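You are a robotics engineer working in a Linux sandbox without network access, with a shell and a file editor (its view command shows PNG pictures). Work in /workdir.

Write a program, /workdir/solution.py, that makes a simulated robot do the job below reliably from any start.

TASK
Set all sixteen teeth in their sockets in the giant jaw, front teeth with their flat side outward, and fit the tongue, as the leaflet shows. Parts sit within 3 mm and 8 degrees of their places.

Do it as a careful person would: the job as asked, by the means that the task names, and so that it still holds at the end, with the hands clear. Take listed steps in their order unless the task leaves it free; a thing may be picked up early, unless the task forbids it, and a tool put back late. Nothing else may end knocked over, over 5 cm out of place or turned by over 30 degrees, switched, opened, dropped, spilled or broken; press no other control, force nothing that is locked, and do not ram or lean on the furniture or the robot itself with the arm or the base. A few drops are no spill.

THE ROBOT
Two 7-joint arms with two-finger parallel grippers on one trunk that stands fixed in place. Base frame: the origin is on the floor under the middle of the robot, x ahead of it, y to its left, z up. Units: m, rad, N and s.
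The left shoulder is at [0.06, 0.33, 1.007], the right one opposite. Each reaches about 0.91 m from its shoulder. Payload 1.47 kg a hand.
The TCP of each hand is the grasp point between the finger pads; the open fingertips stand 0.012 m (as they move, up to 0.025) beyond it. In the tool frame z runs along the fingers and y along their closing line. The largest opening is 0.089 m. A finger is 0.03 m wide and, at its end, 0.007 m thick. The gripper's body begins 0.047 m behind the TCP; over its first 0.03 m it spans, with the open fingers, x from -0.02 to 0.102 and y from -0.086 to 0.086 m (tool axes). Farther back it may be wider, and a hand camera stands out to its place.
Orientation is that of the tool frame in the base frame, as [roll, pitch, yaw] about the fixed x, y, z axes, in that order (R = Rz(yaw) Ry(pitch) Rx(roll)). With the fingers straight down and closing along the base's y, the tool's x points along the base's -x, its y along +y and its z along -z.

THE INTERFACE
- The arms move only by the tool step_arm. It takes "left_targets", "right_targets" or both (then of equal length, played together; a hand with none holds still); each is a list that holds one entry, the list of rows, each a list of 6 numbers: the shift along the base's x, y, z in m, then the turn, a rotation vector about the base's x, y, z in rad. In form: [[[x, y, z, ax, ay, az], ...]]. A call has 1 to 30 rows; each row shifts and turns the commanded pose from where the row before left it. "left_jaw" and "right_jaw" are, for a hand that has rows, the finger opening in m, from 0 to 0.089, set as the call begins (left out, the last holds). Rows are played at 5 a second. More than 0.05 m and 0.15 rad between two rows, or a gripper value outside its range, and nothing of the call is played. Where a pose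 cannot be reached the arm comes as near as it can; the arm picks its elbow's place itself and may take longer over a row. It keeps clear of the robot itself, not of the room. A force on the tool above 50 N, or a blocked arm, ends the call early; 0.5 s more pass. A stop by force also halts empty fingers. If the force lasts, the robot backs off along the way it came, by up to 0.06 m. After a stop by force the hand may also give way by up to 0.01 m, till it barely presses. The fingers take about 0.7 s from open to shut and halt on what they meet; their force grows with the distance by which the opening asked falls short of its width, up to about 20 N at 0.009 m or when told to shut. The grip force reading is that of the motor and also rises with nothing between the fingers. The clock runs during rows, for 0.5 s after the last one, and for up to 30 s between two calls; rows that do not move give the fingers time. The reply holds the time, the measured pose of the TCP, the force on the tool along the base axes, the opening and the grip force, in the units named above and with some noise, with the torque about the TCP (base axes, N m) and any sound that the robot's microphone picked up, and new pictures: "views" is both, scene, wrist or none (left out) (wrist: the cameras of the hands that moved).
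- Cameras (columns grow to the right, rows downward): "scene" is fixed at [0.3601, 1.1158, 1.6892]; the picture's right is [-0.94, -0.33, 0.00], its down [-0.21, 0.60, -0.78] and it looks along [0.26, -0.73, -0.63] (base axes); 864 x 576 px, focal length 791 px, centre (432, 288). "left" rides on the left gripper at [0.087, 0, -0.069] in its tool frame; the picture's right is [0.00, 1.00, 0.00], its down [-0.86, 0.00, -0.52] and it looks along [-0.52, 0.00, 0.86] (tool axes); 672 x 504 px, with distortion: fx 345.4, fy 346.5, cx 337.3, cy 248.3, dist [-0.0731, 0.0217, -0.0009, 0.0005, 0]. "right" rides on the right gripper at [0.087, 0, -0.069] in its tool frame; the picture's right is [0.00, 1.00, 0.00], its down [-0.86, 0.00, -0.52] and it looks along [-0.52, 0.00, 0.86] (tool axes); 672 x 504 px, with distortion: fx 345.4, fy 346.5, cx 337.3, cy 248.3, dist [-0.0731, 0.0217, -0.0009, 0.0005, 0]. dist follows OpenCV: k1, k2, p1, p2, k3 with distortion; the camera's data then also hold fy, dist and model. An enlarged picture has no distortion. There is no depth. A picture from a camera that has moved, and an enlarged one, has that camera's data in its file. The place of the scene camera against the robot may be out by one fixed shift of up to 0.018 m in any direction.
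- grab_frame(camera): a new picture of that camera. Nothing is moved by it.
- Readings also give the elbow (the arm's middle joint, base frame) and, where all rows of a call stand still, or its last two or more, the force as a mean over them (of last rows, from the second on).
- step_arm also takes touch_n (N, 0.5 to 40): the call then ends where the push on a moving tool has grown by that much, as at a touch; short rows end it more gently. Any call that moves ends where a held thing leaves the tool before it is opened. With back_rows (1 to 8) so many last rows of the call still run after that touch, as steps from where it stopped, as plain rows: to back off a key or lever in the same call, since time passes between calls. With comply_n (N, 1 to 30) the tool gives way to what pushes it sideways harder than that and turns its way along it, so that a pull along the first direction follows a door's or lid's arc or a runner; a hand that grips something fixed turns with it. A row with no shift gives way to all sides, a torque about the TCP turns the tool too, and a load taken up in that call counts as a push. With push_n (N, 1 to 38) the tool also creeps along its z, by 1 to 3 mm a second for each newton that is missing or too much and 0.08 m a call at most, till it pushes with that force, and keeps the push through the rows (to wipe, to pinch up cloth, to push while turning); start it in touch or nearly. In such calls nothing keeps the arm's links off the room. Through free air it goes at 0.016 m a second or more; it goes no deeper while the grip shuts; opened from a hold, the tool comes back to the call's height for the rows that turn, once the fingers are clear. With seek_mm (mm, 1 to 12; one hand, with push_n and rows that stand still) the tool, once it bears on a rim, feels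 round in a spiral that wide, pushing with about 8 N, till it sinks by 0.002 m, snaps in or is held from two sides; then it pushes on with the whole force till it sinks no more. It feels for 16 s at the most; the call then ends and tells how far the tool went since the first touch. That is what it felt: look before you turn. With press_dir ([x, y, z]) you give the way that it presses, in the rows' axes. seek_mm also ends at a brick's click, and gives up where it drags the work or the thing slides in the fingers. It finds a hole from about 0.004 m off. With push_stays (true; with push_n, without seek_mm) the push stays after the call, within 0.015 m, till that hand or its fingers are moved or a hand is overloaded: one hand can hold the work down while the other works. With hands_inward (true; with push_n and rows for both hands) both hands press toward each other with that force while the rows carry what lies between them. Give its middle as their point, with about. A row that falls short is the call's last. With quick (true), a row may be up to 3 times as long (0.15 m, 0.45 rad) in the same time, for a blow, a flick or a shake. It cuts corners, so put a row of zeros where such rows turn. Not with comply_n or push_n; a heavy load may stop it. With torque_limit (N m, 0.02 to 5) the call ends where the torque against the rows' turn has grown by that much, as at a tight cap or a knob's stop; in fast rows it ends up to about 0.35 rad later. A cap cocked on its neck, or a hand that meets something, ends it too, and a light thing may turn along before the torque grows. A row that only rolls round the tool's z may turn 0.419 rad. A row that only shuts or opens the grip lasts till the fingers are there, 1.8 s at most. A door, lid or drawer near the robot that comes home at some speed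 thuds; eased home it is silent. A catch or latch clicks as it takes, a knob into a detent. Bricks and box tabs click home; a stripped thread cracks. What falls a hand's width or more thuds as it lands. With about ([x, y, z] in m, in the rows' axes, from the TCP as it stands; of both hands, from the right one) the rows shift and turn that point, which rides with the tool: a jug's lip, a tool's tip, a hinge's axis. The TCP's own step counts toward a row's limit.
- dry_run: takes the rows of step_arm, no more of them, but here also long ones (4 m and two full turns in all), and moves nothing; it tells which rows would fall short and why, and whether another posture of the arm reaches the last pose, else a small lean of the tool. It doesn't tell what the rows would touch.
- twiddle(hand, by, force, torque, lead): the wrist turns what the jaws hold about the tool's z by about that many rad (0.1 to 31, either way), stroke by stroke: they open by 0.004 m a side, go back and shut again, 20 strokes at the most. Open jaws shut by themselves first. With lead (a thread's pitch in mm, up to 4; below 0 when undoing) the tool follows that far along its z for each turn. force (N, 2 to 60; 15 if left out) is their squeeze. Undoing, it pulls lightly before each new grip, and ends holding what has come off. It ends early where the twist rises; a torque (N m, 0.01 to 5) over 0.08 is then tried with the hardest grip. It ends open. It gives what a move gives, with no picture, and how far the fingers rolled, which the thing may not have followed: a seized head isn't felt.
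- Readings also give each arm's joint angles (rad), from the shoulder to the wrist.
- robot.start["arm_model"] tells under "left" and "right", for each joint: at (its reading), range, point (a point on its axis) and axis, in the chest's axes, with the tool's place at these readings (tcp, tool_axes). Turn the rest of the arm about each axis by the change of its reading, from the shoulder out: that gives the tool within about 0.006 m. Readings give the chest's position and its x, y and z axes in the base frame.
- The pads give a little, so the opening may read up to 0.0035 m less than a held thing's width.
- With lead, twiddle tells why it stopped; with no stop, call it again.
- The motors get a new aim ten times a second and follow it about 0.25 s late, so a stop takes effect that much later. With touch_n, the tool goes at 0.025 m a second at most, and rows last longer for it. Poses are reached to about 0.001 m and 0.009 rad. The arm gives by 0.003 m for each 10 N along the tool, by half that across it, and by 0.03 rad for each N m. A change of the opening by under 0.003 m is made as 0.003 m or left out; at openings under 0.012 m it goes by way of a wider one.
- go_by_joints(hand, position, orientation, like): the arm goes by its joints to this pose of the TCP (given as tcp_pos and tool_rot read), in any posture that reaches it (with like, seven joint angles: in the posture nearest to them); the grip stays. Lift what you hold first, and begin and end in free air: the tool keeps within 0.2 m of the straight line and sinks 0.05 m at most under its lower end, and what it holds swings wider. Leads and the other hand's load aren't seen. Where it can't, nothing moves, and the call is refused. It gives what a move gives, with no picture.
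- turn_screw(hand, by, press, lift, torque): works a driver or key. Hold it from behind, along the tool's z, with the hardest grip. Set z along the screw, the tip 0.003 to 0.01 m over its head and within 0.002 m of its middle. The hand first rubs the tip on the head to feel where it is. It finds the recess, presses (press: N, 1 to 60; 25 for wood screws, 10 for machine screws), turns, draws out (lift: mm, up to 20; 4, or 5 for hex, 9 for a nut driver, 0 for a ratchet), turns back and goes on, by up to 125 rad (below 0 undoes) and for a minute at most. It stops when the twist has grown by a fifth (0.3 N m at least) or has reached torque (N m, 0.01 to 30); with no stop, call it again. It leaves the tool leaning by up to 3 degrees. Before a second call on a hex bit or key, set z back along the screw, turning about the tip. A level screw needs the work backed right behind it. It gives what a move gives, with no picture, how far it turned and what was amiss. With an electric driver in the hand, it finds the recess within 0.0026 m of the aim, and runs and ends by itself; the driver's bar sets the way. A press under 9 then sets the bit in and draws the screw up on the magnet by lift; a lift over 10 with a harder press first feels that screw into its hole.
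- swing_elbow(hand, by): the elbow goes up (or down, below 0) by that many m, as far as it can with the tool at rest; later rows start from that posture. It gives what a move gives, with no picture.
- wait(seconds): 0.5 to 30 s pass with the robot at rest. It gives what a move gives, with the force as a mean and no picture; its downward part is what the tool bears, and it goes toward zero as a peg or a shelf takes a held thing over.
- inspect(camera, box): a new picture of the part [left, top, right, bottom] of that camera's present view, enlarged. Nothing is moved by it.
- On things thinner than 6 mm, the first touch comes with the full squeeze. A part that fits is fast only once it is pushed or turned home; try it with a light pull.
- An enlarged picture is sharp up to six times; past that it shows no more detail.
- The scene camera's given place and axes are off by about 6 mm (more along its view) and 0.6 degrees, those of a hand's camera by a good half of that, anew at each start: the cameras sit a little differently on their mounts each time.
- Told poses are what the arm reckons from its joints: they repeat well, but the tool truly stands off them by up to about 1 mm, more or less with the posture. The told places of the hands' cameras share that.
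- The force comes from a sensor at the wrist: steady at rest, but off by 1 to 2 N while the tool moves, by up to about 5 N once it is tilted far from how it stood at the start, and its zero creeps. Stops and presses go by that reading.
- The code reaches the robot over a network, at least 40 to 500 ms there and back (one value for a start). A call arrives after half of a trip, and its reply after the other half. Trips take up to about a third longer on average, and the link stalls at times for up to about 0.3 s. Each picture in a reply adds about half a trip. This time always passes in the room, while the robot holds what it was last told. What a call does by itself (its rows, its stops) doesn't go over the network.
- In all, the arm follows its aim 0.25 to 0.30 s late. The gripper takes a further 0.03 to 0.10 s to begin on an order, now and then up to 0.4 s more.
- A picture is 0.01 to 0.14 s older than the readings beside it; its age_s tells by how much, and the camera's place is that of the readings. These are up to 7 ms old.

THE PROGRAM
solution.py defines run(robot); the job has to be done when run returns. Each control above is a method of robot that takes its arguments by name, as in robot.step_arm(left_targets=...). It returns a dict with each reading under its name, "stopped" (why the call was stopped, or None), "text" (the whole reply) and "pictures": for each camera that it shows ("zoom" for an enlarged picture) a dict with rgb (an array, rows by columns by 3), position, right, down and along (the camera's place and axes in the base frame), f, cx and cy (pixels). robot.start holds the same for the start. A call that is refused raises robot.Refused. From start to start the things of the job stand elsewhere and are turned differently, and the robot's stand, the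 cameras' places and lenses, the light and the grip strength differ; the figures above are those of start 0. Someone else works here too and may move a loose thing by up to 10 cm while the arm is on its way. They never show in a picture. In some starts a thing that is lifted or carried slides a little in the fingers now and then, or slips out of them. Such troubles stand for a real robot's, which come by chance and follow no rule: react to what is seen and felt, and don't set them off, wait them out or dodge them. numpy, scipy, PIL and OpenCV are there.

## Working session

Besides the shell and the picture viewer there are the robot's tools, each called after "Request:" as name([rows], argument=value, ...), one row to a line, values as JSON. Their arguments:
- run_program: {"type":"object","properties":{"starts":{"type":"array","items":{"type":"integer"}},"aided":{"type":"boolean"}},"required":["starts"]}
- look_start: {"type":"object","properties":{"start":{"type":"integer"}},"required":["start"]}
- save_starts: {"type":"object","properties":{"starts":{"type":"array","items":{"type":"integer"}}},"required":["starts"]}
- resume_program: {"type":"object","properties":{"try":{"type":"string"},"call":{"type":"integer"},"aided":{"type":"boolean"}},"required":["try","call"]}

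Start 0 reads:
time: 0.0
left_tcp_pos: [0.4914, 0.3522, 0.9971]
left_tool_rot: [3.142, 0.0, 3.142]
left_wrist_force: [0.0, 0.0, 0.0]
left_moment: [0.0, 0.0, 0.0]
left_gripper_width: 0.0888
left_grasp_force: 0.1
left_joint angles: [-1.578, 0.838, 1.923, 2.051, -0.775, 1.491, -2.566]
left_elbow: [0.1081, 0.5362, 1.216]
right_tcp_pos: [0.389, -0.5587, 1.0773]
right_tool_rot: [3.142, 0.0, 3.141]
right_wrist_force: [0.0, 0.0, 0.0]
right_moment: [0.0, 0.0, 0.0]
right_gripper_width: 0.0888
right_grasp_force: 0.1
right_joint angles: [-0.874, -0.274, 0.229, 2.0, 0.063, 1.408, 2.477]
right_elbow: [0.0501, -0.2991, 1.303]
chest position: [-0.0002, 0.0, 1.007]
chest axes: [[1.0, 0.0, 0.0], [0.0, 1.0, 0.0], [0.0, 0.0, 1.0]]
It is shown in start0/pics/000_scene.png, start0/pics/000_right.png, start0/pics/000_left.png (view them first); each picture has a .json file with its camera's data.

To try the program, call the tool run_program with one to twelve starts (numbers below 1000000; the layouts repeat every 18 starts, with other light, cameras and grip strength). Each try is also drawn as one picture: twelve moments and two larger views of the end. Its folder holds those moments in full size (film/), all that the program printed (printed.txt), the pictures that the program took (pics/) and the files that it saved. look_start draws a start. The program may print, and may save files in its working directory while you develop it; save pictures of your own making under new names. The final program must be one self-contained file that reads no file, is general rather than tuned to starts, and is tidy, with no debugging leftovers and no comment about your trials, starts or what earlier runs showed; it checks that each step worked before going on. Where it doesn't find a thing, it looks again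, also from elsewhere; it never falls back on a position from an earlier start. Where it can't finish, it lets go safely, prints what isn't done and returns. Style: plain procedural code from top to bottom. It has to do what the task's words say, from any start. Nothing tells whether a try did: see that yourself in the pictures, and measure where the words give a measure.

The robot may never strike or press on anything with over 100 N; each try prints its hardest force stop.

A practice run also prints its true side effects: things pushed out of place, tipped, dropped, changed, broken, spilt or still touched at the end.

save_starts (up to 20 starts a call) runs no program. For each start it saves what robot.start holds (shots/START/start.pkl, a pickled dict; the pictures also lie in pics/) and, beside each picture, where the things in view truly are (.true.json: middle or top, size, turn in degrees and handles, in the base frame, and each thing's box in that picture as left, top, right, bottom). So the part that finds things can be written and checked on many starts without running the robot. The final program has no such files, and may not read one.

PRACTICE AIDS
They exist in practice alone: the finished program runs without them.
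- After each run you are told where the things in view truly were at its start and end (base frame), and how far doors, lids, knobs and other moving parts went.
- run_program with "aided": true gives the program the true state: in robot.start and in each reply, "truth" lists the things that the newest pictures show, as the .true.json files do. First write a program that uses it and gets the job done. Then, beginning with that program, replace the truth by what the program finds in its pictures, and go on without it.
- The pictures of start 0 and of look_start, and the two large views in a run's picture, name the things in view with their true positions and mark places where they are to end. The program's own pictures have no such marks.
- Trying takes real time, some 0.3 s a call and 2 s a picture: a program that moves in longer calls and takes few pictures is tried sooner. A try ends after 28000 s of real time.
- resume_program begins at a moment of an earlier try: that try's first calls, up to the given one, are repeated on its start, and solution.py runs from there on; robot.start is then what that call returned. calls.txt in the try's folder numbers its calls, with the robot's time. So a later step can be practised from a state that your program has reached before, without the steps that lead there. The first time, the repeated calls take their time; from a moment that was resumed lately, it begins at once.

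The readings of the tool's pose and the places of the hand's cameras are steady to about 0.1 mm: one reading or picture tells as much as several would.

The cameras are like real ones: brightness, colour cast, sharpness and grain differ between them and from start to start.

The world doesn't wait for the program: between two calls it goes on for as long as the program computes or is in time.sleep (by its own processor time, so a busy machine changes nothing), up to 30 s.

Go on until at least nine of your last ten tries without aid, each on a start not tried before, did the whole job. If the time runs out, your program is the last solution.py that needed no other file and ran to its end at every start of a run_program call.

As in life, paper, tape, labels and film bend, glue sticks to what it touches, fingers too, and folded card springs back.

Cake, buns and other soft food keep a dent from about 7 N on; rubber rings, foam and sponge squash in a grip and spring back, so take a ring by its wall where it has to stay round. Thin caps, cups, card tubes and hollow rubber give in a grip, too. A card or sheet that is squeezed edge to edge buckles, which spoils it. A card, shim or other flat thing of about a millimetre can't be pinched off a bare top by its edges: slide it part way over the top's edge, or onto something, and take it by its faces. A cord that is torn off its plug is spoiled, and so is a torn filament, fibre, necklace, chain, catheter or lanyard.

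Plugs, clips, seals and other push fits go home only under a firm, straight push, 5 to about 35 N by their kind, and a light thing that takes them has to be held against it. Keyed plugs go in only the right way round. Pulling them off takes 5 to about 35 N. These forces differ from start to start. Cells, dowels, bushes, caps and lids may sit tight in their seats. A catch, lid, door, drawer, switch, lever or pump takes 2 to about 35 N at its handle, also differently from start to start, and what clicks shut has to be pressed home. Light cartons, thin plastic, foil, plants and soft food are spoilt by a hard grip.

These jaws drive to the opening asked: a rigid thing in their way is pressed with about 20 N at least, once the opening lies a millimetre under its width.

```bash
cd /workdir; ls -laR . | head -50; cat start0/pics/*.json; nproc; free -g; python3 -c "import cv2, numpy, scipy; print(cv2.__version__, numpy.__version__, scipy.__version__)"; pip list 2>/dev/null
```

```text
.:
total 16
drwxr-xr-x  4 agent agent 4096 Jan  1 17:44 .
drwxr-xr-x 22 root  root  4096 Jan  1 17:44 ..
drwxr-xr-x  2 agent agent 4096 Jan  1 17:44 pics
drwxr-xr-x  3 agent agent 4096 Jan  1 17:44 start0

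./pics:
total 8
drwxr-xr-x 2 agent agent 4096 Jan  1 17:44 .
drwxr-xr-x 4 agent agent 4096 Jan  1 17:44 ..

./start0:
total 12
drwxr-xr-x 3 agent agent 4096 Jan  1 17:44 .
drwxr-xr-x 4 agent agent 4096 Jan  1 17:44 ..
drwxr-xr-x 2 agent agent 4096 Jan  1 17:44 pics

./start0/pics:
total 1544
drwxr-xr-x 2 agent agent   4096 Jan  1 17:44 .
drwxr-xr-x 3 agent agent   4096 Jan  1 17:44 ..
-rw-r--r-- 1 agent agent    273 Jan  1  1970 000_left.json
-rw-r--r-- 1 agent agent 386920 Jan  1  1970 000_left.png
-rw-r--r-- 1 agent agent    275 Jan  1  1970 000_right.json
-rw-r--r-- 1 agent agent 446637 Jan  1  1970 000_right.png
-rw-r--r-- 1 agent agent    199 Jan  1  1970 000_scene.json
-rw-r--r-- 1 agent agent 719146 Jan  1  1970 000_scene.png
{"position": [0.4053, 0.3516, 1.0658], "right": [-0.0007, 1.0, 0.0002], "down": [0.8563, 0.0004, 0.5165], "along": [0.5165, 0.0005, -0.8563], "f": 345.4, "cx": 337.3, "cy": 248.3, "fy": 346.5, "dist": [-0.0731, 0.0217, -0.0009, 0.0005, 0], "model": "radial", "age_s": 0.03}{"position": [0.3026, -0.5581, 1.1467], "right": [-0.0005, 1.0, 0.0006], "down": [0.8559, 0.0001, 0.5172], "along": [0.5172, 0.0007, -0.8559], "f": 345.4, "cx": 337.3, "cy": 248.3, "fy": 346.5, "dist": [-0.0731, 0.0217, -0.0009, 0.0005, 0], "model": "radial", "age_s": 0.035}{"position": [0.3601, 1.1158, 1.6892], "right": [-0.9424, -0.3345, 0.0], "down": [-0.2112, 0.5951, -0.7754], "along": [0.2594, -0.7307, -0.6315], "f": 791.3, "cx": 432.0, "cy": 288.0, "age_s": 0.044}2
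               total        used        free      shared  buff/cache   available
Mem:               3           0           3           0           0           3
Swap:              0           0           0
4.12.0 2.3.5 1.16.1
```

View /workdir/start0/pics/000_scene.png

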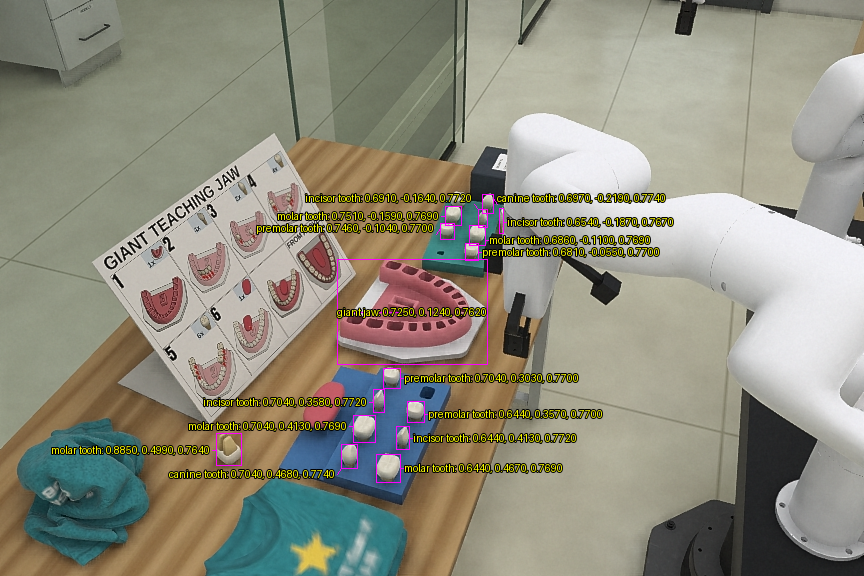

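View /workdir/start0/pics/000_left.png

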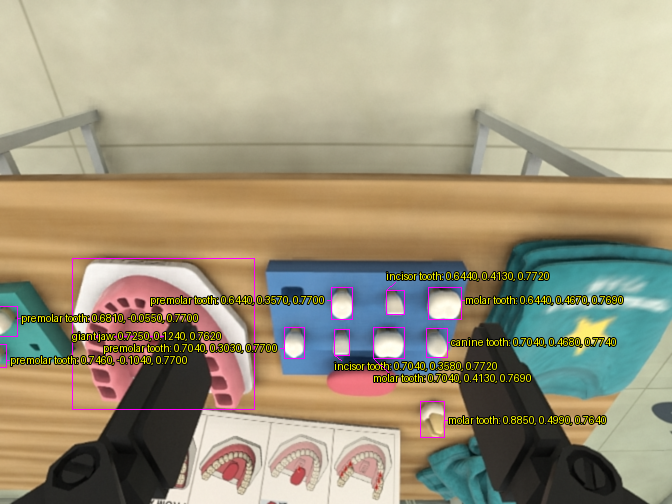

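View /workdir/start0/pics/000_right.png

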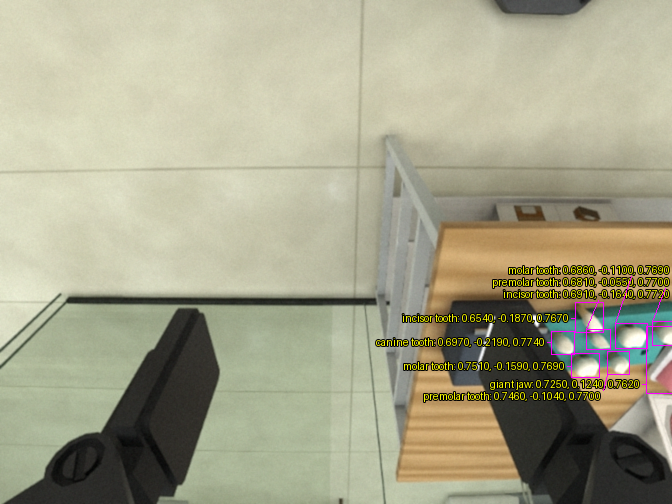

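Request:
save_starts(starts=[0,1,2,3,4,5,6,7,8,9,10,11,12,13,14,15,16,17])

```text
shots/0: start.pkl, pics/000_scene.true.json, pics/000_right.true.json, pics/000_left.true.json
shots/1: start.pkl, pics/000_scene.true.json, pics/000_right.true.json, pics/000_left.true.json
shots/2: start.pkl, pics/000_scene.true.json, pics/000_right.true.json, pics/000_left.true.json
shots/3: start.pkl, pics/000_scene.true.json, pics/000_right.true.json, pics/000_left.true.json
shots/4: start.pkl, pics/000_scene.true.json, pics/000_right.true.json, pics/000_left.true.json
shots/5: start.pkl, pics/000_scene.true.json, pics/000_right.true.json, pics/000_left.true.json
shots/6: start.pkl, pics/000_scene.true.json, pics/000_right.true.json, pics/000_left.true.json
shots/7: start.pkl, pics/000_scene.true.json, pics/000_right.true.json, pics/000_left.true.json
shots/8: start.pkl, pics/000_scene.true.json, pics/000_right.true.json, pics/000_left.true.json
shots/9: start.pkl, pics/000_scene.true.json, pics/000_right.true.json, pics/000_left.true.json
shots/10: start.pkl, pics/000_scene.true.json, pics/000_right.true.json, pics/000_left.true.json
shots/11: start.pkl, pics/000_scene.true.json, pics/000_right.true.json, pics/000_left.true.json
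shots/12: start.pkl, pics/000_scene.true.json, pics/000_right.true.json, pics/000_left.true.json
shots/13: start.pkl, pics/000_scene.true.json, pics/000_right.true.json, pics/000_left.true.json
shots/14: start.pkl, pics/000_scene.true.json, pics/000_right.true.json, pics/000_left.true.json
shots/15: start.pkl, pics/000_scene.true.json, pics/000_right.true.json, pics/000_left.true.json
shots/16: start.pkl, pics/000_scene.true.json, pics/000_right.true.json, pics/000_left.true.json
shots/17: start.pkl, pics/000_scene.true.json, pics/000_right.true.json, pics/000_left.true.json
```

```bash
cd /workdir; ls -R shots/0; cat shots/0/pics/000_scene.true.json; python3 -c "
import pickle
d=pickle.load(open('shots/0/start.pkl','rb'))
for k,v in d.items():
    if k=='pictures':
        for c,p in v.items(): print(c,{a:(b if a!='rgb' else b.shape) for a,b in p.items()})
    else: print(k,v)
"
```

```text
shots/0:
pics
start.pkl

shots/0/pics:
000_left.json
000_left.png
000_left.true.json
000_right.json
000_right.png
000_right.true.json
000_scene.json
000_scene.png
000_scene.true.json
{"time_s": 0.0, "things": [{"name": "giant jaw", "centre": [0.725, 0.124, 0.762], "size": [0.224, 0.222, 0.044], "yaw": -93.0, "tilt": 0, "foot_top_z": [0.74, 0.784], "box": [337, 259, 487, 364]}, {"name": "incisor tooth", "centre": [0.644, 0.413, 0.772], "size": [0.018, 0.017, 0.054], "yaw": -90.0, "tilt": 0, "foot_top_z": [0.745, 0.799], "box": [396, 426, 409, 449]}, {"name": "incisor tooth", "centre": [0.704, 0.358, 0.772], "size": [0.018, 0.017, 0.054], "yaw": -90.0, "tilt": 0, "foot_top_z": [0.745, 0.799], "box": [373, 389, 384, 412]}, {"name": "incisor tooth", "centre": [0.691, -0.164, 0.772], "size": [0.018, 0.017, 0.054], "yaw": -85.0, "tilt": 0, "foot_top_z": [0.745, 0.799], "box": [478, 209,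 487, 227]}, {"name": "incisor tooth", "centre": [0.654, -0.187, 0.767], "size": [0.018, 0.017, 0.054], "yaw": 103.0, "tilt": 0, "foot_top_z": [0.74, 0.794], "box": [499, 208, 503, 233]}, {"name": "canine tooth", "centre": [0.704, 0.468, 0.774], "size": [0.022, 0.022, 0.059], "yaw": -90.0, "tilt": 0, "foot_top_z": [0.745, 0.804], "box": [341, 444, 357, 468]}, {"name": "canine tooth", "centre": [0.697, -0.219, 0.774], "size": [0.022, 0.022, 0.059], "yaw": -85.0, "tilt": 0, "foot_top_z": [0.745, 0.804], "box": [482, 194, 493, 213]}, {"name": "premolar tooth", "centre": [0.644, 0.357, 0.77], "size": [0.022, 0.026, 0.05], "yaw": -90.0, "tilt": 0, "foot_top_z": [0.745, 0.795], "box": [407, 401, 424, 422]}, {"name": "premolar tooth", "centre": [0.704, 0.303, 0.77], "size": [0.022, 0.026, 0.05], "yaw": -90.0, "tilt": 0, "foot_top_z": [0.745, 0.795], "box": [383, 368, 400, 388]}, {"name": "premolar tooth", "centre": [0.681, -0.055, 0.77], "size": [0.022, 0.026, 0.05], "yaw": -85.0, "tilt": 0, "foot_top_z": [0.745, 0.795], "box": [465, 243, 478, 260]}, {"name": "premolar tooth", "centre": [0.746, -0.104, 0.77], "size": [0.022, 0.026, 0.05], "yaw": -85.0, "tilt": 0, "foot_top_z": [0.745, 0.795], "box": [440, 223, 454, 239]}, {"name": "molar tooth", "centre": [0.644, 0.467, 0.769], "size": [0.034, 0.03, 0.048], "yaw": -90.0, "tilt": 0, "foot_top_z": [0.745, 0.793], "box": [376, 454, 400, 482]}, {"name": "molar tooth", "centre": [0.885, 0.499, 0.764], "size": [0.034, 0.03, 0.048], "yaw": -21.0, "tilt": 179, "foot_top_z": [0.74, 0.788], "box": [216, 433, 241, 465]}, {"name": "molar tooth", "centre": [0.704, 0.413, 0.769], "size": [0.034, 0.03, 0.048], "yaw": -90.0, "tilt": 0, "foot_top_z": [0.745, 0.793], "box": [353, 415, 375, 442]}, {"name": "molar tooth", "centre": [0.686, -0.11,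 0.769], "size": [0.034, 0.03, 0.048], "yaw": -85.0, "tilt": 0, "foot_top_z": [0.745, 0.793], "box": [469, 225, 485, 245]}, {"name": "molar tooth", "centre": [0.751, -0.159, 0.769], "size": [0.034, 0.03, 0.048], "yaw": -85.0, "tilt": 0, "foot_top_z": [0.745, 0.793], "box": [445, 206, 461, 225]}]}stopped None
text time: 0.0
left_tcp_pos: [0.4914, 0.3522, 0.9971]
left_tool_rot: [3.142, 0.0, 3.142]
left_wrist_force: [0.0, 0.0, 0.0]
left_moment: [0.0, 0.0, 0.0]
left_gripper_width: 0.0888
left_grasp_force: 0.1
left_joint angles: [-1.578, 0.838, 1.923, 2.051, -0.775, 1.491, -2.566]
left_elbow: [0.1081, 0.5362, 1.216]
right_tcp_pos: [0.389, -0.5587, 1.0773]
right_tool_rot: [3.142, 0.0, 3.141]
right_wrist_force: [0.0, 0.0, 0.0]
right_moment: [0.0, 0.0, 0.0]
right_gripper_width: 0.0888
right_grasp_force: 0.1
right_joint angles: [-0.874, -0.274, 0.229, 2.0, 0.063, 1.408, 2.477]
right_elbow: [0.0501, -0.2991, 1.303]
chest position: [-0.0002, 0.0, 1.007]
chest axes: [[1.0, 0.0, 0.0], [0.0, 1.0, 0.0], [0.0, 0.0, 1.0]]
time 0.0
left_tcp_pos [0.4914, 0.3522, 0.9971]
left_tool_rot [3.142, 0.0, 3.142]
left_wrist_force [0.0, 0.0, 0.0]
left_moment [0.0, 0.0, 0.0]
left_gripper_width 0.0888
left_grasp_force 0.1
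left_joint angles [-1.578, 0.838, 1.923, 2.051, -0.775, 1.491, -2.566]
left_elbow [0.1081, 0.5362, 1.216]
right_tcp_pos [0.389, -0.5587, 1.0773]
right_tool_rot [3.142, 0.0, 3.141]
right_wrist_force [0.0, 0.0, 0.0]
right_moment [0.0, 0.0, 0.0]
right_gripper_width 0.0888
right_grasp_force 0.1
right_joint angles [-0.874, -0.274, 0.229, 2.0, 0.063, 1.408, 2.477]
right_elbow [0.0501, -0.2991, 1.303]
chest position [-0.0002, 0.0, 1.007]
chest axes [[1.0, 0.0, 0.0], [0.0, 1.0, 0.0], [0.0, 0.0, 1.0]]
scene {'position': array([0.3601, 1.1158, 1.6892]), 'right': array([-0.9424, -0.3345,  0.    ]), 'down': array([-0.2112,  0.5951, -0.7754]), 'along': array([ 0.2594, -0.7307, -0.6315]), 'f': 791.3, 'cx': 432.0, 'cy': 288.0, 'age_s': 0.044, 'rgb': (576, 864, 3)}
right {'position': array([ 0.3026, -0.5581,  1.1467]), 'right': array([-5.e-04,  1.e+00,  6.e-04]), 'down': array([8.559e-01, 1.000e-04, 5.172e-01]), 'along': array([ 5.172e-01,  7.000e-04, -8.559e-01]), 'f': 345.4, 'cx': 337.3, 'cy': 248.3, 'fy': 346.5, 'dist': array([-0.0731,  0.0217, -0.0009,  0.0005,  0.    ]), 'model': 'radial', 'age_s': 0.035, 'rgb': (504, 672, 3)}
left {'position': array([0.4053, 0.3516, 1.0658]), 'right': array([-7.e-04,  1.e+00,  2.e-04]), 'down': array([8.563e-01, 4.000e-04, 5.165e-01]), 'along': array([ 5.165e-01,  5.000e-04, -8.563e-01]), 'f': 345.4, 'cx': 337.3, 'cy': 248.3, 'fy': 346.5, 'dist': array([-0.0731,  0.0217, -0.0009,  0.0005,  0.    ]), 'model': 'radial', 'age_s': 0.03, 'rgb': (504, 672, 3)}
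arm_model {'left': {'at': [-1.5776, 0.83828, 1.92318, 2.05006, -0.77545, 1.48999, -2.56616], 'range': [[-3.05433, 3.05433], [-2.02458, 2.05949], [-3.05433, 3.05433], [-0.05236, 3.15905], [-3.05433, 3.05433], [-1.65806, 3.10669], [-3.05433, 3.05433]], 'point': [[0.06, 0.33, 0.0], [0.06, 0.33, 0.0], [0.0585, 0.5478, 0.196], [0.1079, 0.536, 0.2094], [0.4276, 0.3935, 0.2369], [0.4276, 0.3935, 0.2369], [0.4914, 0.3522, 0.1399]], 'axis': [[0.0, 0.0, -1.0], [-1.0, -0.0068, 0.0], [0.005, -0.7434, -0.6688], [0.3409, 0.63, -0.6978], [-0.8365, 0.542, 0.0808], [0.5438, 0.8392, -0.0001], [0.0, 0.0001, 1.0]], 'slides': [False, False, False, False, False, False, False], 'tcp': [0.4914, 0.3522, -0.0099], 'tool_axes': [[-1.0, -0.0005, 0.0], [-0.0005, 1.0, -0.0001], [0.0, -0.0001, -1.0]]}, 'right': {'at': [-0.87493, -0.27332, 0.22864, 1.99962, 0.06248, 1.40831, 2.4768], 'range': [[-3.05433, 3.05433], [-2.02458, 2.05949], [-3.05433, 3.05433], [-0.05236, 3.15905], [-3.05433, 3.05433], [-1.65806, 3.10669], [-3.05433, 3.05433]], 'point': [[0.06, -0.33, 0.0], [0.06, -0.33, 0.0], [0.0093, -0.2693, 0.2821], [0.05, -0.2994, 0.2959], [0.3289, -0.5118, 0.317], [0.3289, -0.5118, 0.317], [0.3888, -0.5587, 0.2201]], 'axis': [[0.0, 0.0, 1.0], [0.7675, 0.641, 0.0], [-0.1731, 0.2072, 0.9629], [0.6076, 0.7919, -0.0612], [0.7769, -0.6086, -0.1612], [0.6167, 0.7872, 0.0005], [0.0007, 0.0001, -1.0]], 'slides': [False, False, False, False, False, False, False], 'tcp': [0.3889, -0.5586, 0.0703], 'tool_axes': [[-1.0, -0.0003, -0.0007], [-0.0003, 1.0, 0.0001], [0.0007, 0.0001, -1.0]]}}
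```

```bash
cd /workdir; mkdir -p dev v; cat > dev/sheet.py <<'E'
import pickle, numpy as np, cv2, json
ims=[]
for s in range(18):
    d=pickle.load(open(f'shots/{s}/start.pkl','rb'))
    im=d['pictures']['scene']['rgb'][:,:,::-1].copy()
    cv2.putText(im,str(s),(10,30),0,1,(0,0,255),2)
    ims.append(im)
for k in range(0,18,4):
    g=ims[k:k+4]
    while len(g)<4: g.append(np.zeros_like(g[0]))
    cv2.imwrite(f'v/sheet{k//4}.png',np.vstack([np.hstack(g[:2]),np.hstack(g[2:])]))
for s in range(18):
    d=pickle.load(open(f'shots/{s}/start.pkl','rb'))
    th={}
    for c in ['scene','left','right']:
        for t in json.load(open(f'shots/{s}/pics/000_{c}.true.json'))['things']:
            th[(t['name'],tuple(t['centre']))]=t
    print('start',s,len(th),d['left_tcp_pos'],d['right_tcp_pos'],d['pictures']['scene']['position'],d['chest position'])
    for t in th.values():
        if 'tooth' not in t['name'] or abs(t['foot_top_z'][0]-min(x['foot_top_z'][0] for x in th.values())-0.005)>0.0015 or t['tilt']!=0:
            print('   ',t['name'],t['centre'],t['size'],t['yaw'],t['tilt'],t['foot_top_z'])
E
python3 dev/sheet.py
```

```text
start 0 16 [0.4914, 0.3522, 0.9971] [0.389, -0.5587, 1.0773] [0.3601 1.1158 1.6892] [-0.0002, 0.0, 1.007]
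    giant jaw [0.725, 0.124, 0.762] [0.224, 0.222, 0.044] -93.0 0 [0.74, 0.784]
    incisor tooth [0.654, -0.187, 0.767] [0.018, 0.017, 0.054] 103.0 0 [0.74, 0.794]
    molar tooth [0.885, 0.499, 0.764] [0.034, 0.03, 0.048] -21.0 179 [0.74, 0.788]
start 1 16 [0.4652, 0.3966, 1.0151] [0.4535, -0.0968, 1.0124] [ 0.4441 -0.32    1.5017] [0.0001, 0.0001, 1.0072]
    giant jaw [0.74, 0.23, 0.762] [0.224, 0.222, 0.044] -90.0 0 [0.74, 0.784]
    incisor tooth [0.644, 0.513, 0.772] [0.018, 0.017, 0.054] -90.0 0 [0.745, 0.799]
    incisor tooth [0.753, 0.587, 0.772] [0.018, 0.017, 0.054] 78.0 0 [0.745, 0.799]
    incisor tooth [0.62, -0.058, 0.767] [0.018, 0.017, 0.054] 139.0 0 [0.74, 0.794]
    incisor tooth [0.62, 0.093, 0.767] [0.018, 0.017, 0.054] 103.0 0 [0.74, 0.794]
    canine tooth [0.704, 0.568, 0.774] [0.022, 0.022, 0.059] -90.0 0 [0.745, 0.804]
    canine tooth [0.664, -0.11, 0.774] [0.022, 0.022, 0.059] -90.0 0 [0.745, 0.804]
    premolar tooth [0.644, 0.457, 0.77] [0.022, 0.026, 0.05] -90.0 0 [0.745, 0.795]
    premolar tooth [0.704, 0.403, 0.77] [0.022, 0.026, 0.05] -90.0 0 [0.745, 0.795]
    premolar tooth [0.665, 0.055, 0.77] [0.022, 0.026, 0.05] -90.0 0 [0.745, 0.795]
    premolar tooth [0.726, 0.094, 0.751] [0.022, 0.026, 0.05] -101.0 79 [0.733, 0.768]
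    molar tooth [0.644, 0.568, 0.769] [0.034, 0.03, 0.048] -90.0 0 [0.745, 0.793]
    molar tooth [0.644, 0.403, 0.769] [0.034, 0.03, 0.048] -90.0 0 [0.745, 0.793]
    molar tooth [0.704, 0.513, 0.769] [0.034, 0.03, 0.048] -90.0 0 [0.745, 0.793]
    molar tooth [0.665, 0.0, 0.769] [0.034, 0.03, 0.048] -90.0 0 [0.745, 0.793]
    molar tooth [0.724, -0.055, 0.769] [0.034, 0.03, 0.048] -90.0 0 [0.745, 0.793]
start 2 16 [0.3113, 0.6417, 1.0418] [0.4372, -0.1532, 1.0561] [0.3343 1.1412 1.8334] [-0.0001, 0.0, 1.0069]
    giant jaw [0.74, 0.13, 0.762] [0.224, 0.222, 0.044] -90.0 0 [0.74, 0.784]
    incisor tooth [0.604, 0.441, 0.767] [0.018, 0.017, 0.054] 148.0 0 [0.74, 0.794]
    incisor tooth [0.76, -0.052, 0.767] [0.018, 0.017, 0.054] -73.0 0 [0.74, 0.794]
start 3 16 [0.3041, 0.6474, 1.0557] [0.49, -0.6151, 0.9973] [0.4733 1.205  1.8418] [0.0, -0.0001, 1.0068]
    giant jaw [0.74, 0.18, 0.762] [0.224, 0.222, 0.044] -90.0 0 [0.74, 0.784]
    incisor tooth [0.667, -0.195, 0.767] [0.018, 0.017, 0.054] 153.0 0 [0.74, 0.794]
    incisor tooth [0.758, -0.189, 0.767] [0.018, 0.017, 0.054] 16.0 0 [0.74, 0.794]
start 4 16 [0.4637, 0.3009, 1.0371] [0.4534, -0.0947, 1.0542] [ 0.5288 -0.7555  1.6583] [-0.0001, 0.0001, 1.0071]
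    giant jaw [0.74, 0.18, 0.762] [0.224, 0.222, 0.044] -90.0 0 [0.74, 0.784]
    incisor tooth [0.598, 0.524, 0.746] [0.018, 0.017, 0.054] 68.0 83 [0.732, 0.76]
    incisor tooth [0.708, 0.405, 0.772] [0.018, 0.017, 0.054] -90.0 0 [0.745, 0.799]
    incisor tooth [0.621, -0.19, 0.767] [0.018, 0.017, 0.054] -129.0 0 [0.74, 0.794]
    incisor tooth [0.759, -0.065, 0.767] [0.018, 0.017, 0.054] -75.0 0 [0.74, 0.794]
    canine tooth [0.776, 0.526, 0.774] [0.022, 0.022, 0.059] 71.0 0 [0.745, 0.804]
    canine tooth [0.66, -0.157, 0.774] [0.022, 0.022, 0.059] -90.0 0 [0.745, 0.804]
    premolar tooth [0.648, 0.405, 0.77] [0.022, 0.026, 0.05] -90.0 0 [0.745, 0.795]
    premolar tooth [0.708, 0.35, 0.77] [0.022, 0.026, 0.05] -90.0 0 [0.745, 0.795]
    premolar tooth [0.62, -0.012, 0.765] [0.022, 0.026, 0.05] 179.0 0 [0.74, 0.79]
    premolar tooth [0.72, -0.048, 0.77] [0.022, 0.026, 0.05] -90.0 0 [0.745, 0.795]
    molar tooth [0.648, 0.515, 0.769] [0.034, 0.03, 0.048] -90.0 0 [0.745, 0.793]
    molar tooth [0.648, 0.35, 0.769] [0.034, 0.03, 0.048] -90.0 0 [0.745, 0.793]
    molar tooth [0.708, 0.46, 0.769] [0.034, 0.03, 0.048] -90.0 0 [0.745, 0.793]
    molar tooth [0.66, -0.047, 0.769] [0.034, 0.03, 0.048] -90.0 0 [0.745, 0.793]
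    molar tooth [0.72, -0.102, 0.769] [0.034, 0.03, 0.048] -90.0 0 [0.745, 0.793]
start 5 16 [0.3222, 0.633, 1.0931] [0.475, -0.184, 0.9917] [0.5819 0.8749 1.6595] [-0.0001, -0.0002, 1.0069]
    giant jaw [0.717, 0.12, 0.762] [0.224, 0.222, 0.044] -87.0 0 [0.74, 0.784]
    incisor tooth [0.621, -0.211, 0.767] [0.018, 0.017, 0.054] 101.0 0 [0.74, 0.794]
    incisor tooth [0.64, -0.184, 0.767] [0.018, 0.017, 0.054] -150.0 0 [0.74, 0.794]
start 6 16 [0.3531, 0.6029, 1.0215] [0.4554, -0.2452, 1.0146] [0.5448 0.9363 1.4955] [-0.0001, 0.0002, 1.0071]
    giant jaw [0.74, 0.03, 0.762] [0.224, 0.222, 0.044] -90.0 0 [0.74, 0.784]
    incisor tooth [0.621, -0.292, 0.767] [0.018, 0.017, 0.054] -17.0 0 [0.74, 0.794]
start 7 16 [0.4035, 0.2277, 1.0749] [0.4348, -0.1596, 1.0504] [0.449  0.5102 1.6182] [0.0001, -0.0, 1.007]
    giant jaw [0.734, 0.073, 0.762] [0.224, 0.222, 0.044] -89.0 0 [0.74, 0.784]
    incisor tooth [0.644, 0.363, 0.772] [0.018, 0.017, 0.054] -90.0 0 [0.745, 0.799]
    incisor tooth [0.586, 0.384, 0.748] [0.018, 0.017, 0.054] -119.0 82 [0.735, 0.76]
    incisor tooth [0.642, -0.207, 0.772] [0.018, 0.017, 0.054] -97.0 0 [0.745, 0.799]
    incisor tooth [0.715, -0.105, 0.772] [0.018, 0.017, 0.054] -97.0 0 [0.745, 0.799]
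    canine tooth [0.704, 0.417, 0.774] [0.022, 0.022, 0.059] -90.0 0 [0.745, 0.804]
    canine tooth [0.635, -0.262, 0.774] [0.022, 0.022, 0.059] -97.0 0 [0.745, 0.804]
    premolar tooth [0.644, 0.307, 0.77] [0.022, 0.026, 0.05] -90.0 0 [0.745, 0.795]
    premolar tooth [0.704, 0.252, 0.77] [0.022, 0.026, 0.05] -90.0 0 [0.745, 0.795]
    premolar tooth [0.655, -0.098, 0.77] [0.022, 0.026, 0.05] -97.0 0 [0.745, 0.795]
    premolar tooth [0.708, -0.16, 0.77] [0.022, 0.026, 0.05] -97.0 0 [0.745, 0.795]
    molar tooth [0.644, 0.417, 0.769] [0.034, 0.03, 0.048] -90.0 0 [0.745, 0.793]
    molar tooth [0.644, 0.252, 0.769] [0.034, 0.03, 0.048] -90.0 0 [0.745, 0.793]
    molar tooth [0.649, -0.152, 0.769] [0.034, 0.03, 0.048] -97.0 0 [0.745, 0.793]
    molar tooth [0.702, -0.214, 0.769] [0.034, 0.03, 0.048] -97.0 0 [0.745, 0.793]
start 8 16 [0.4423, 0.2989, 1.0415] [0.4842, -0.6244, 1.0067] [ 0.1984 -0.5175  1.7244] [-0.0001, -0.0, 1.0071]
    giant jaw [0.74, 0.13, 0.762] [0.224, 0.222, 0.044] -90.0 0 [0.74, 0.784]
    premolar tooth [0.618, -0.013, 0.765] [0.022, 0.026, 0.05] -121.0 0 [0.74, 0.79]
start 9 16 [0.354, 0.602, 1.042] [0.3519, -0.6045, 1.0109] [0.2566 0.777  1.6188] [0.0002, -0.0001, 1.007]
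    giant jaw [0.706, 0.019, 0.762] [0.224, 0.222, 0.044] -87.0 0 [0.74, 0.784]
start 10 16 [0.3121, 0.6416, 1.0682] [0.441, -0.1405, 1.0635] [0.1475 0.6445 1.6605] [0.0, -0.0001, 1.0072]
    giant jaw [0.727, 0.125, 0.762] [0.224, 0.222, 0.044] -89.0 0 [0.74, 0.784]
    incisor tooth [0.644, 0.413, 0.772] [0.018, 0.017, 0.054] -90.0 0 [0.745, 0.799]
    incisor tooth [0.704, 0.358, 0.772] [0.018, 0.017, 0.054] -90.0 0 [0.745, 0.799]
    incisor tooth [0.591, -0.157, 0.748] [0.018, 0.017, 0.054] -103.0 82 [0.735, 0.76]
    incisor tooth [0.72, -0.042, 0.772] [0.018, 0.017, 0.054] -90.0 0 [0.745, 0.799]
    canine tooth [0.704, 0.468, 0.774] [0.022, 0.022, 0.059] -90.0 0 [0.745, 0.804]
    canine tooth [0.66, -0.207, 0.774] [0.022, 0.022, 0.059] -90.0 0 [0.745, 0.804]
    premolar tooth [0.604, 0.403, 0.765] [0.022, 0.026, 0.05] -8.0 0 [0.74, 0.79]
    premolar tooth [0.704, 0.303, 0.77] [0.022, 0.026, 0.05] -90.0 0 [0.745, 0.795]
    premolar tooth [0.66, -0.042, 0.77] [0.022, 0.026, 0.05] -90.0 0 [0.745, 0.795]
    premolar tooth [0.72, -0.097, 0.77] [0.022, 0.026, 0.05] -90.0 0 [0.745, 0.795]
    molar tooth [0.859, 0.448, 0.752] [0.034, 0.03, 0.048] -51.0 77 [0.731, 0.773]
    molar tooth [0.644, 0.303, 0.769] [0.034, 0.03, 0.048] -90.0 0 [0.745, 0.793]
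    molar tooth [0.747, 0.479, 0.769] [0.034, 0.03, 0.048] 88.0 0 [0.745, 0.793]
    molar tooth [0.66, -0.097, 0.769] [0.034, 0.03, 0.048] -90.0 0 [0.745, 0.793]
    molar tooth [0.72, -0.152, 0.769] [0.034, 0.03, 0.048] -90.0 0 [0.745, 0.793]
start 11 16 [0.4256, 0.2996, 1.0553] [0.3885, -0.5588, 1.0864] [0.2918 1.1157 1.6155] [0.0, 0.0001, 1.0069]
    giant jaw [0.74, 0.13, 0.762] [0.224, 0.222, 0.044] -90.0 0 [0.74, 0.784]
    incisor tooth [0.759, -0.091, 0.767] [0.018, 0.017, 0.054] -27.0 0 [0.74, 0.794]
start 12 16 [0.3118, 0.6417, 1.0328] [0.4545, -0.0864, 1.0462] [0.4426 0.778  1.6999] [-0.0, 0.0001, 1.0071]
    giant jaw [0.74, 0.13, 0.762] [0.224, 0.222, 0.044] -90.0 0 [0.74, 0.784]
    incisor tooth [0.815, 0.484, 0.767] [0.018, 0.017, 0.054] -175.0 0 [0.74, 0.794]
    incisor tooth [0.704, 0.358, 0.772] [0.018, 0.017, 0.054] -90.0 0 [0.745, 0.799]
    incisor tooth [0.66, -0.173, 0.772] [0.018, 0.017, 0.054] -90.0 0 [0.745, 0.799]
    incisor tooth [0.622, -0.044, 0.767] [0.018, 0.017, 0.054] -4.0 0 [0.74, 0.794]
    canine tooth [0.704, 0.468, 0.774] [0.022, 0.022, 0.059] -90.0 0 [0.745, 0.804]
    canine tooth [0.66, -0.228, 0.774] [0.022, 0.022, 0.059] -90.0 0 [0.745, 0.804]
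    premolar tooth [0.644, 0.357, 0.77] [0.022, 0.026, 0.05] -90.0 0 [0.745, 0.795]
    premolar tooth [0.704, 0.303, 0.77] [0.022, 0.026, 0.05] -90.0 0 [0.745, 0.795]
    premolar tooth [0.685, -0.01, 0.765] [0.022, 0.026, 0.05] -87.0 0 [0.74, 0.79]
    premolar tooth [0.769, -0.07, 0.748] [0.022, 0.026, 0.05] -55.0 79 [0.733, 0.764]
    molar tooth [0.644, 0.468, 0.769] [0.034, 0.03, 0.048] -90.0 0 [0.745, 0.793]
    molar tooth [0.644, 0.303, 0.769] [0.034, 0.03, 0.048] -90.0 0 [0.745, 0.793]
    molar tooth [0.704, 0.413, 0.769] [0.034, 0.03, 0.048] -90.0 0 [0.745, 0.793]
    molar tooth [0.66, -0.118, 0.769] [0.034, 0.03, 0.048] -90.0 0 [0.745, 0.793]
    molar tooth [0.72, -0.173, 0.769] [0.034, 0.03, 0.048] -90.0 0 [0.745, 0.793]
start 13 16 [0.3084, 0.6445, 1.0725] [0.4921, -0.0783, 1.0972] [0.4891 0.8013 1.7138] [0.0001, 0.0, 1.0069]
    giant jaw [0.74, 0.13, 0.762] [0.224, 0.222, 0.044] -90.0 0 [0.74, 0.784]
    incisor tooth [0.644, 0.413, 0.772] [0.018, 0.017, 0.054] -90.0 0 [0.745, 0.799]
    incisor tooth [0.759, 0.474, 0.772] [0.018, 0.017, 0.054] -99.0 0 [0.745, 0.799]
    incisor tooth [0.758, -0.046, 0.767] [0.018, 0.017, 0.054] 177.0 0 [0.74, 0.794]
    incisor tooth [0.623, -0.016, 0.767] [0.018, 0.017, 0.054] 171.0 0 [0.74, 0.794]
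    canine tooth [0.704, 0.468, 0.774] [0.022, 0.022, 0.059] -90.0 0 [0.745, 0.804]
    canine tooth [0.66, -0.207, 0.774] [0.022, 0.022, 0.059] -90.0 0 [0.745, 0.804]
    premolar tooth [0.644, 0.357, 0.77] [0.022, 0.026, 0.05] -90.0 0 [0.745, 0.795]
    premolar tooth [0.704, 0.303, 0.77] [0.022, 0.026, 0.05] -90.0 0 [0.745, 0.795]
    premolar tooth [0.597, -0.075, 0.748] [0.022, 0.026, 0.05] -3.0 79 [0.733, 0.764]
    premolar tooth [0.72, -0.098, 0.77] [0.022, 0.026, 0.05] -90.0 0 [0.745, 0.795]
    molar tooth [0.644, 0.468, 0.769] [0.034, 0.03, 0.048] -90.0 0 [0.745, 0.793]
    molar tooth [0.644, 0.303, 0.769] [0.034, 0.03, 0.048] -90.0 0 [0.745, 0.793]
    molar tooth [0.704, 0.413, 0.769] [0.034, 0.03, 0.048] -90.0 0 [0.745, 0.793]
    molar tooth [0.66, -0.098, 0.769] [0.034, 0.03, 0.048] -90.0 0 [0.745, 0.793]
    molar tooth [0.72, -0.153, 0.769] [0.034, 0.03, 0.048] -90.0 0 [0.745, 0.793]
start 14 16 [0.3548, 0.6019, 1.0603] [0.4068, -0.2208, 1.0503] [ 0.362  -0.898   1.7422] [0.0001, -0.0, 1.0069]
    giant jaw [0.703, 0.021, 0.762] [0.224, 0.222, 0.044] -89.0 0 [0.74, 0.784]
    incisor tooth [0.757, -0.204, 0.767] [0.018, 0.017, 0.054] 96.0 0 [0.74, 0.794]
    canine tooth [0.816, 0.359, 0.769] [0.022, 0.022, 0.059] -175.0 0 [0.74, 0.799]
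start 15 16 [0.3524, 0.6038, 1.0528] [0.3536, -0.6023, 1.0401] [0.1772 0.5729 1.7584] [0.0001, 0.0001, 1.0069]
    giant jaw [0.74, 0.03, 0.762] [0.224, 0.222, 0.044] -90.0 0 [0.74, 0.784]
    incisor tooth [0.623, -0.11, 0.767] [0.018, 0.017, 0.054] -148.0 0 [0.74, 0.794]
    premolar tooth [0.668, -0.107, 0.765] [0.022, 0.026, 0.05] 82.0 0 [0.74, 0.79]
    premolar tooth [0.76, -0.201, 0.765] [0.022, 0.026, 0.05] 88.0 0 [0.74, 0.79]
start 16 16 [0.3327, 0.6235, 0.9979] [0.4626, -0.6531, 1.0308] [0.2087 0.6489 1.7525] [-0.0001, -0.0, 1.0069]
    giant jaw [0.74, 0.08, 0.762] [0.224, 0.222, 0.044] -90.0 0 [0.74, 0.784]
start 17 16 [0.3567, 0.5988, 1.0651] [0.4057, -0.2225, 1.0389] [ 0.6831 -0.7346  1.4193] [-0.0002, 0.0, 1.0071]
    giant jaw [0.722, 0.028, 0.762] [0.224, 0.222, 0.044] -91.0 0 [0.74, 0.784]
    incisor tooth [0.644, 0.313, 0.772] [0.018, 0.017, 0.054] -90.0 0 [0.745, 0.799]
    incisor tooth [0.704, 0.258, 0.772] [0.018, 0.017, 0.054] -90.0 0 [0.745, 0.799]
    incisor tooth [0.664, -0.259, 0.772] [0.018, 0.017, 0.054] -87.0 0 [0.745, 0.799]
    incisor tooth [0.76, -0.208, 0.767] [0.018, 0.017, 0.054] -159.0 0 [0.74, 0.794]
    canine tooth [0.704, 0.368, 0.774] [0.022, 0.022, 0.059] -90.0 0 [0.745, 0.804]
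    canine tooth [0.667, -0.314, 0.774] [0.022, 0.022, 0.059] -87.0 0 [0.745, 0.804]
    premolar tooth [0.644, 0.257, 0.77] [0.022, 0.026, 0.05] -90.0 0 [0.745, 0.795]
    premolar tooth [0.704, 0.203, 0.77] [0.022, 0.026, 0.05] -90.0 0 [0.745, 0.795]
    premolar tooth [0.658, -0.15, 0.77] [0.022, 0.026, 0.05] -87.0 0 [0.745, 0.795]
    premolar tooth [0.721, -0.201, 0.77] [0.022, 0.026, 0.05] -87.0 0 [0.745, 0.795]
    molar tooth [0.644, 0.368, 0.769] [0.034, 0.03, 0.048] -90.0 0 [0.745, 0.793]
    molar tooth [0.644, 0.203, 0.769] [0.034, 0.03, 0.048] -90.0 0 [0.745, 0.793]
    molar tooth [0.823, 0.409, 0.754] [0.034, 0.03, 0.048] 29.0 76 [0.73, 0.777]
    molar tooth [0.661, -0.205, 0.769] [0.034, 0.03, 0.048] -87.0 0 [0.745, 0.793]
    molar tooth [0.724, -0.256, 0.769] [0.034, 0.03, 0.048] -87.0 0 [0.745, 0.793]
```

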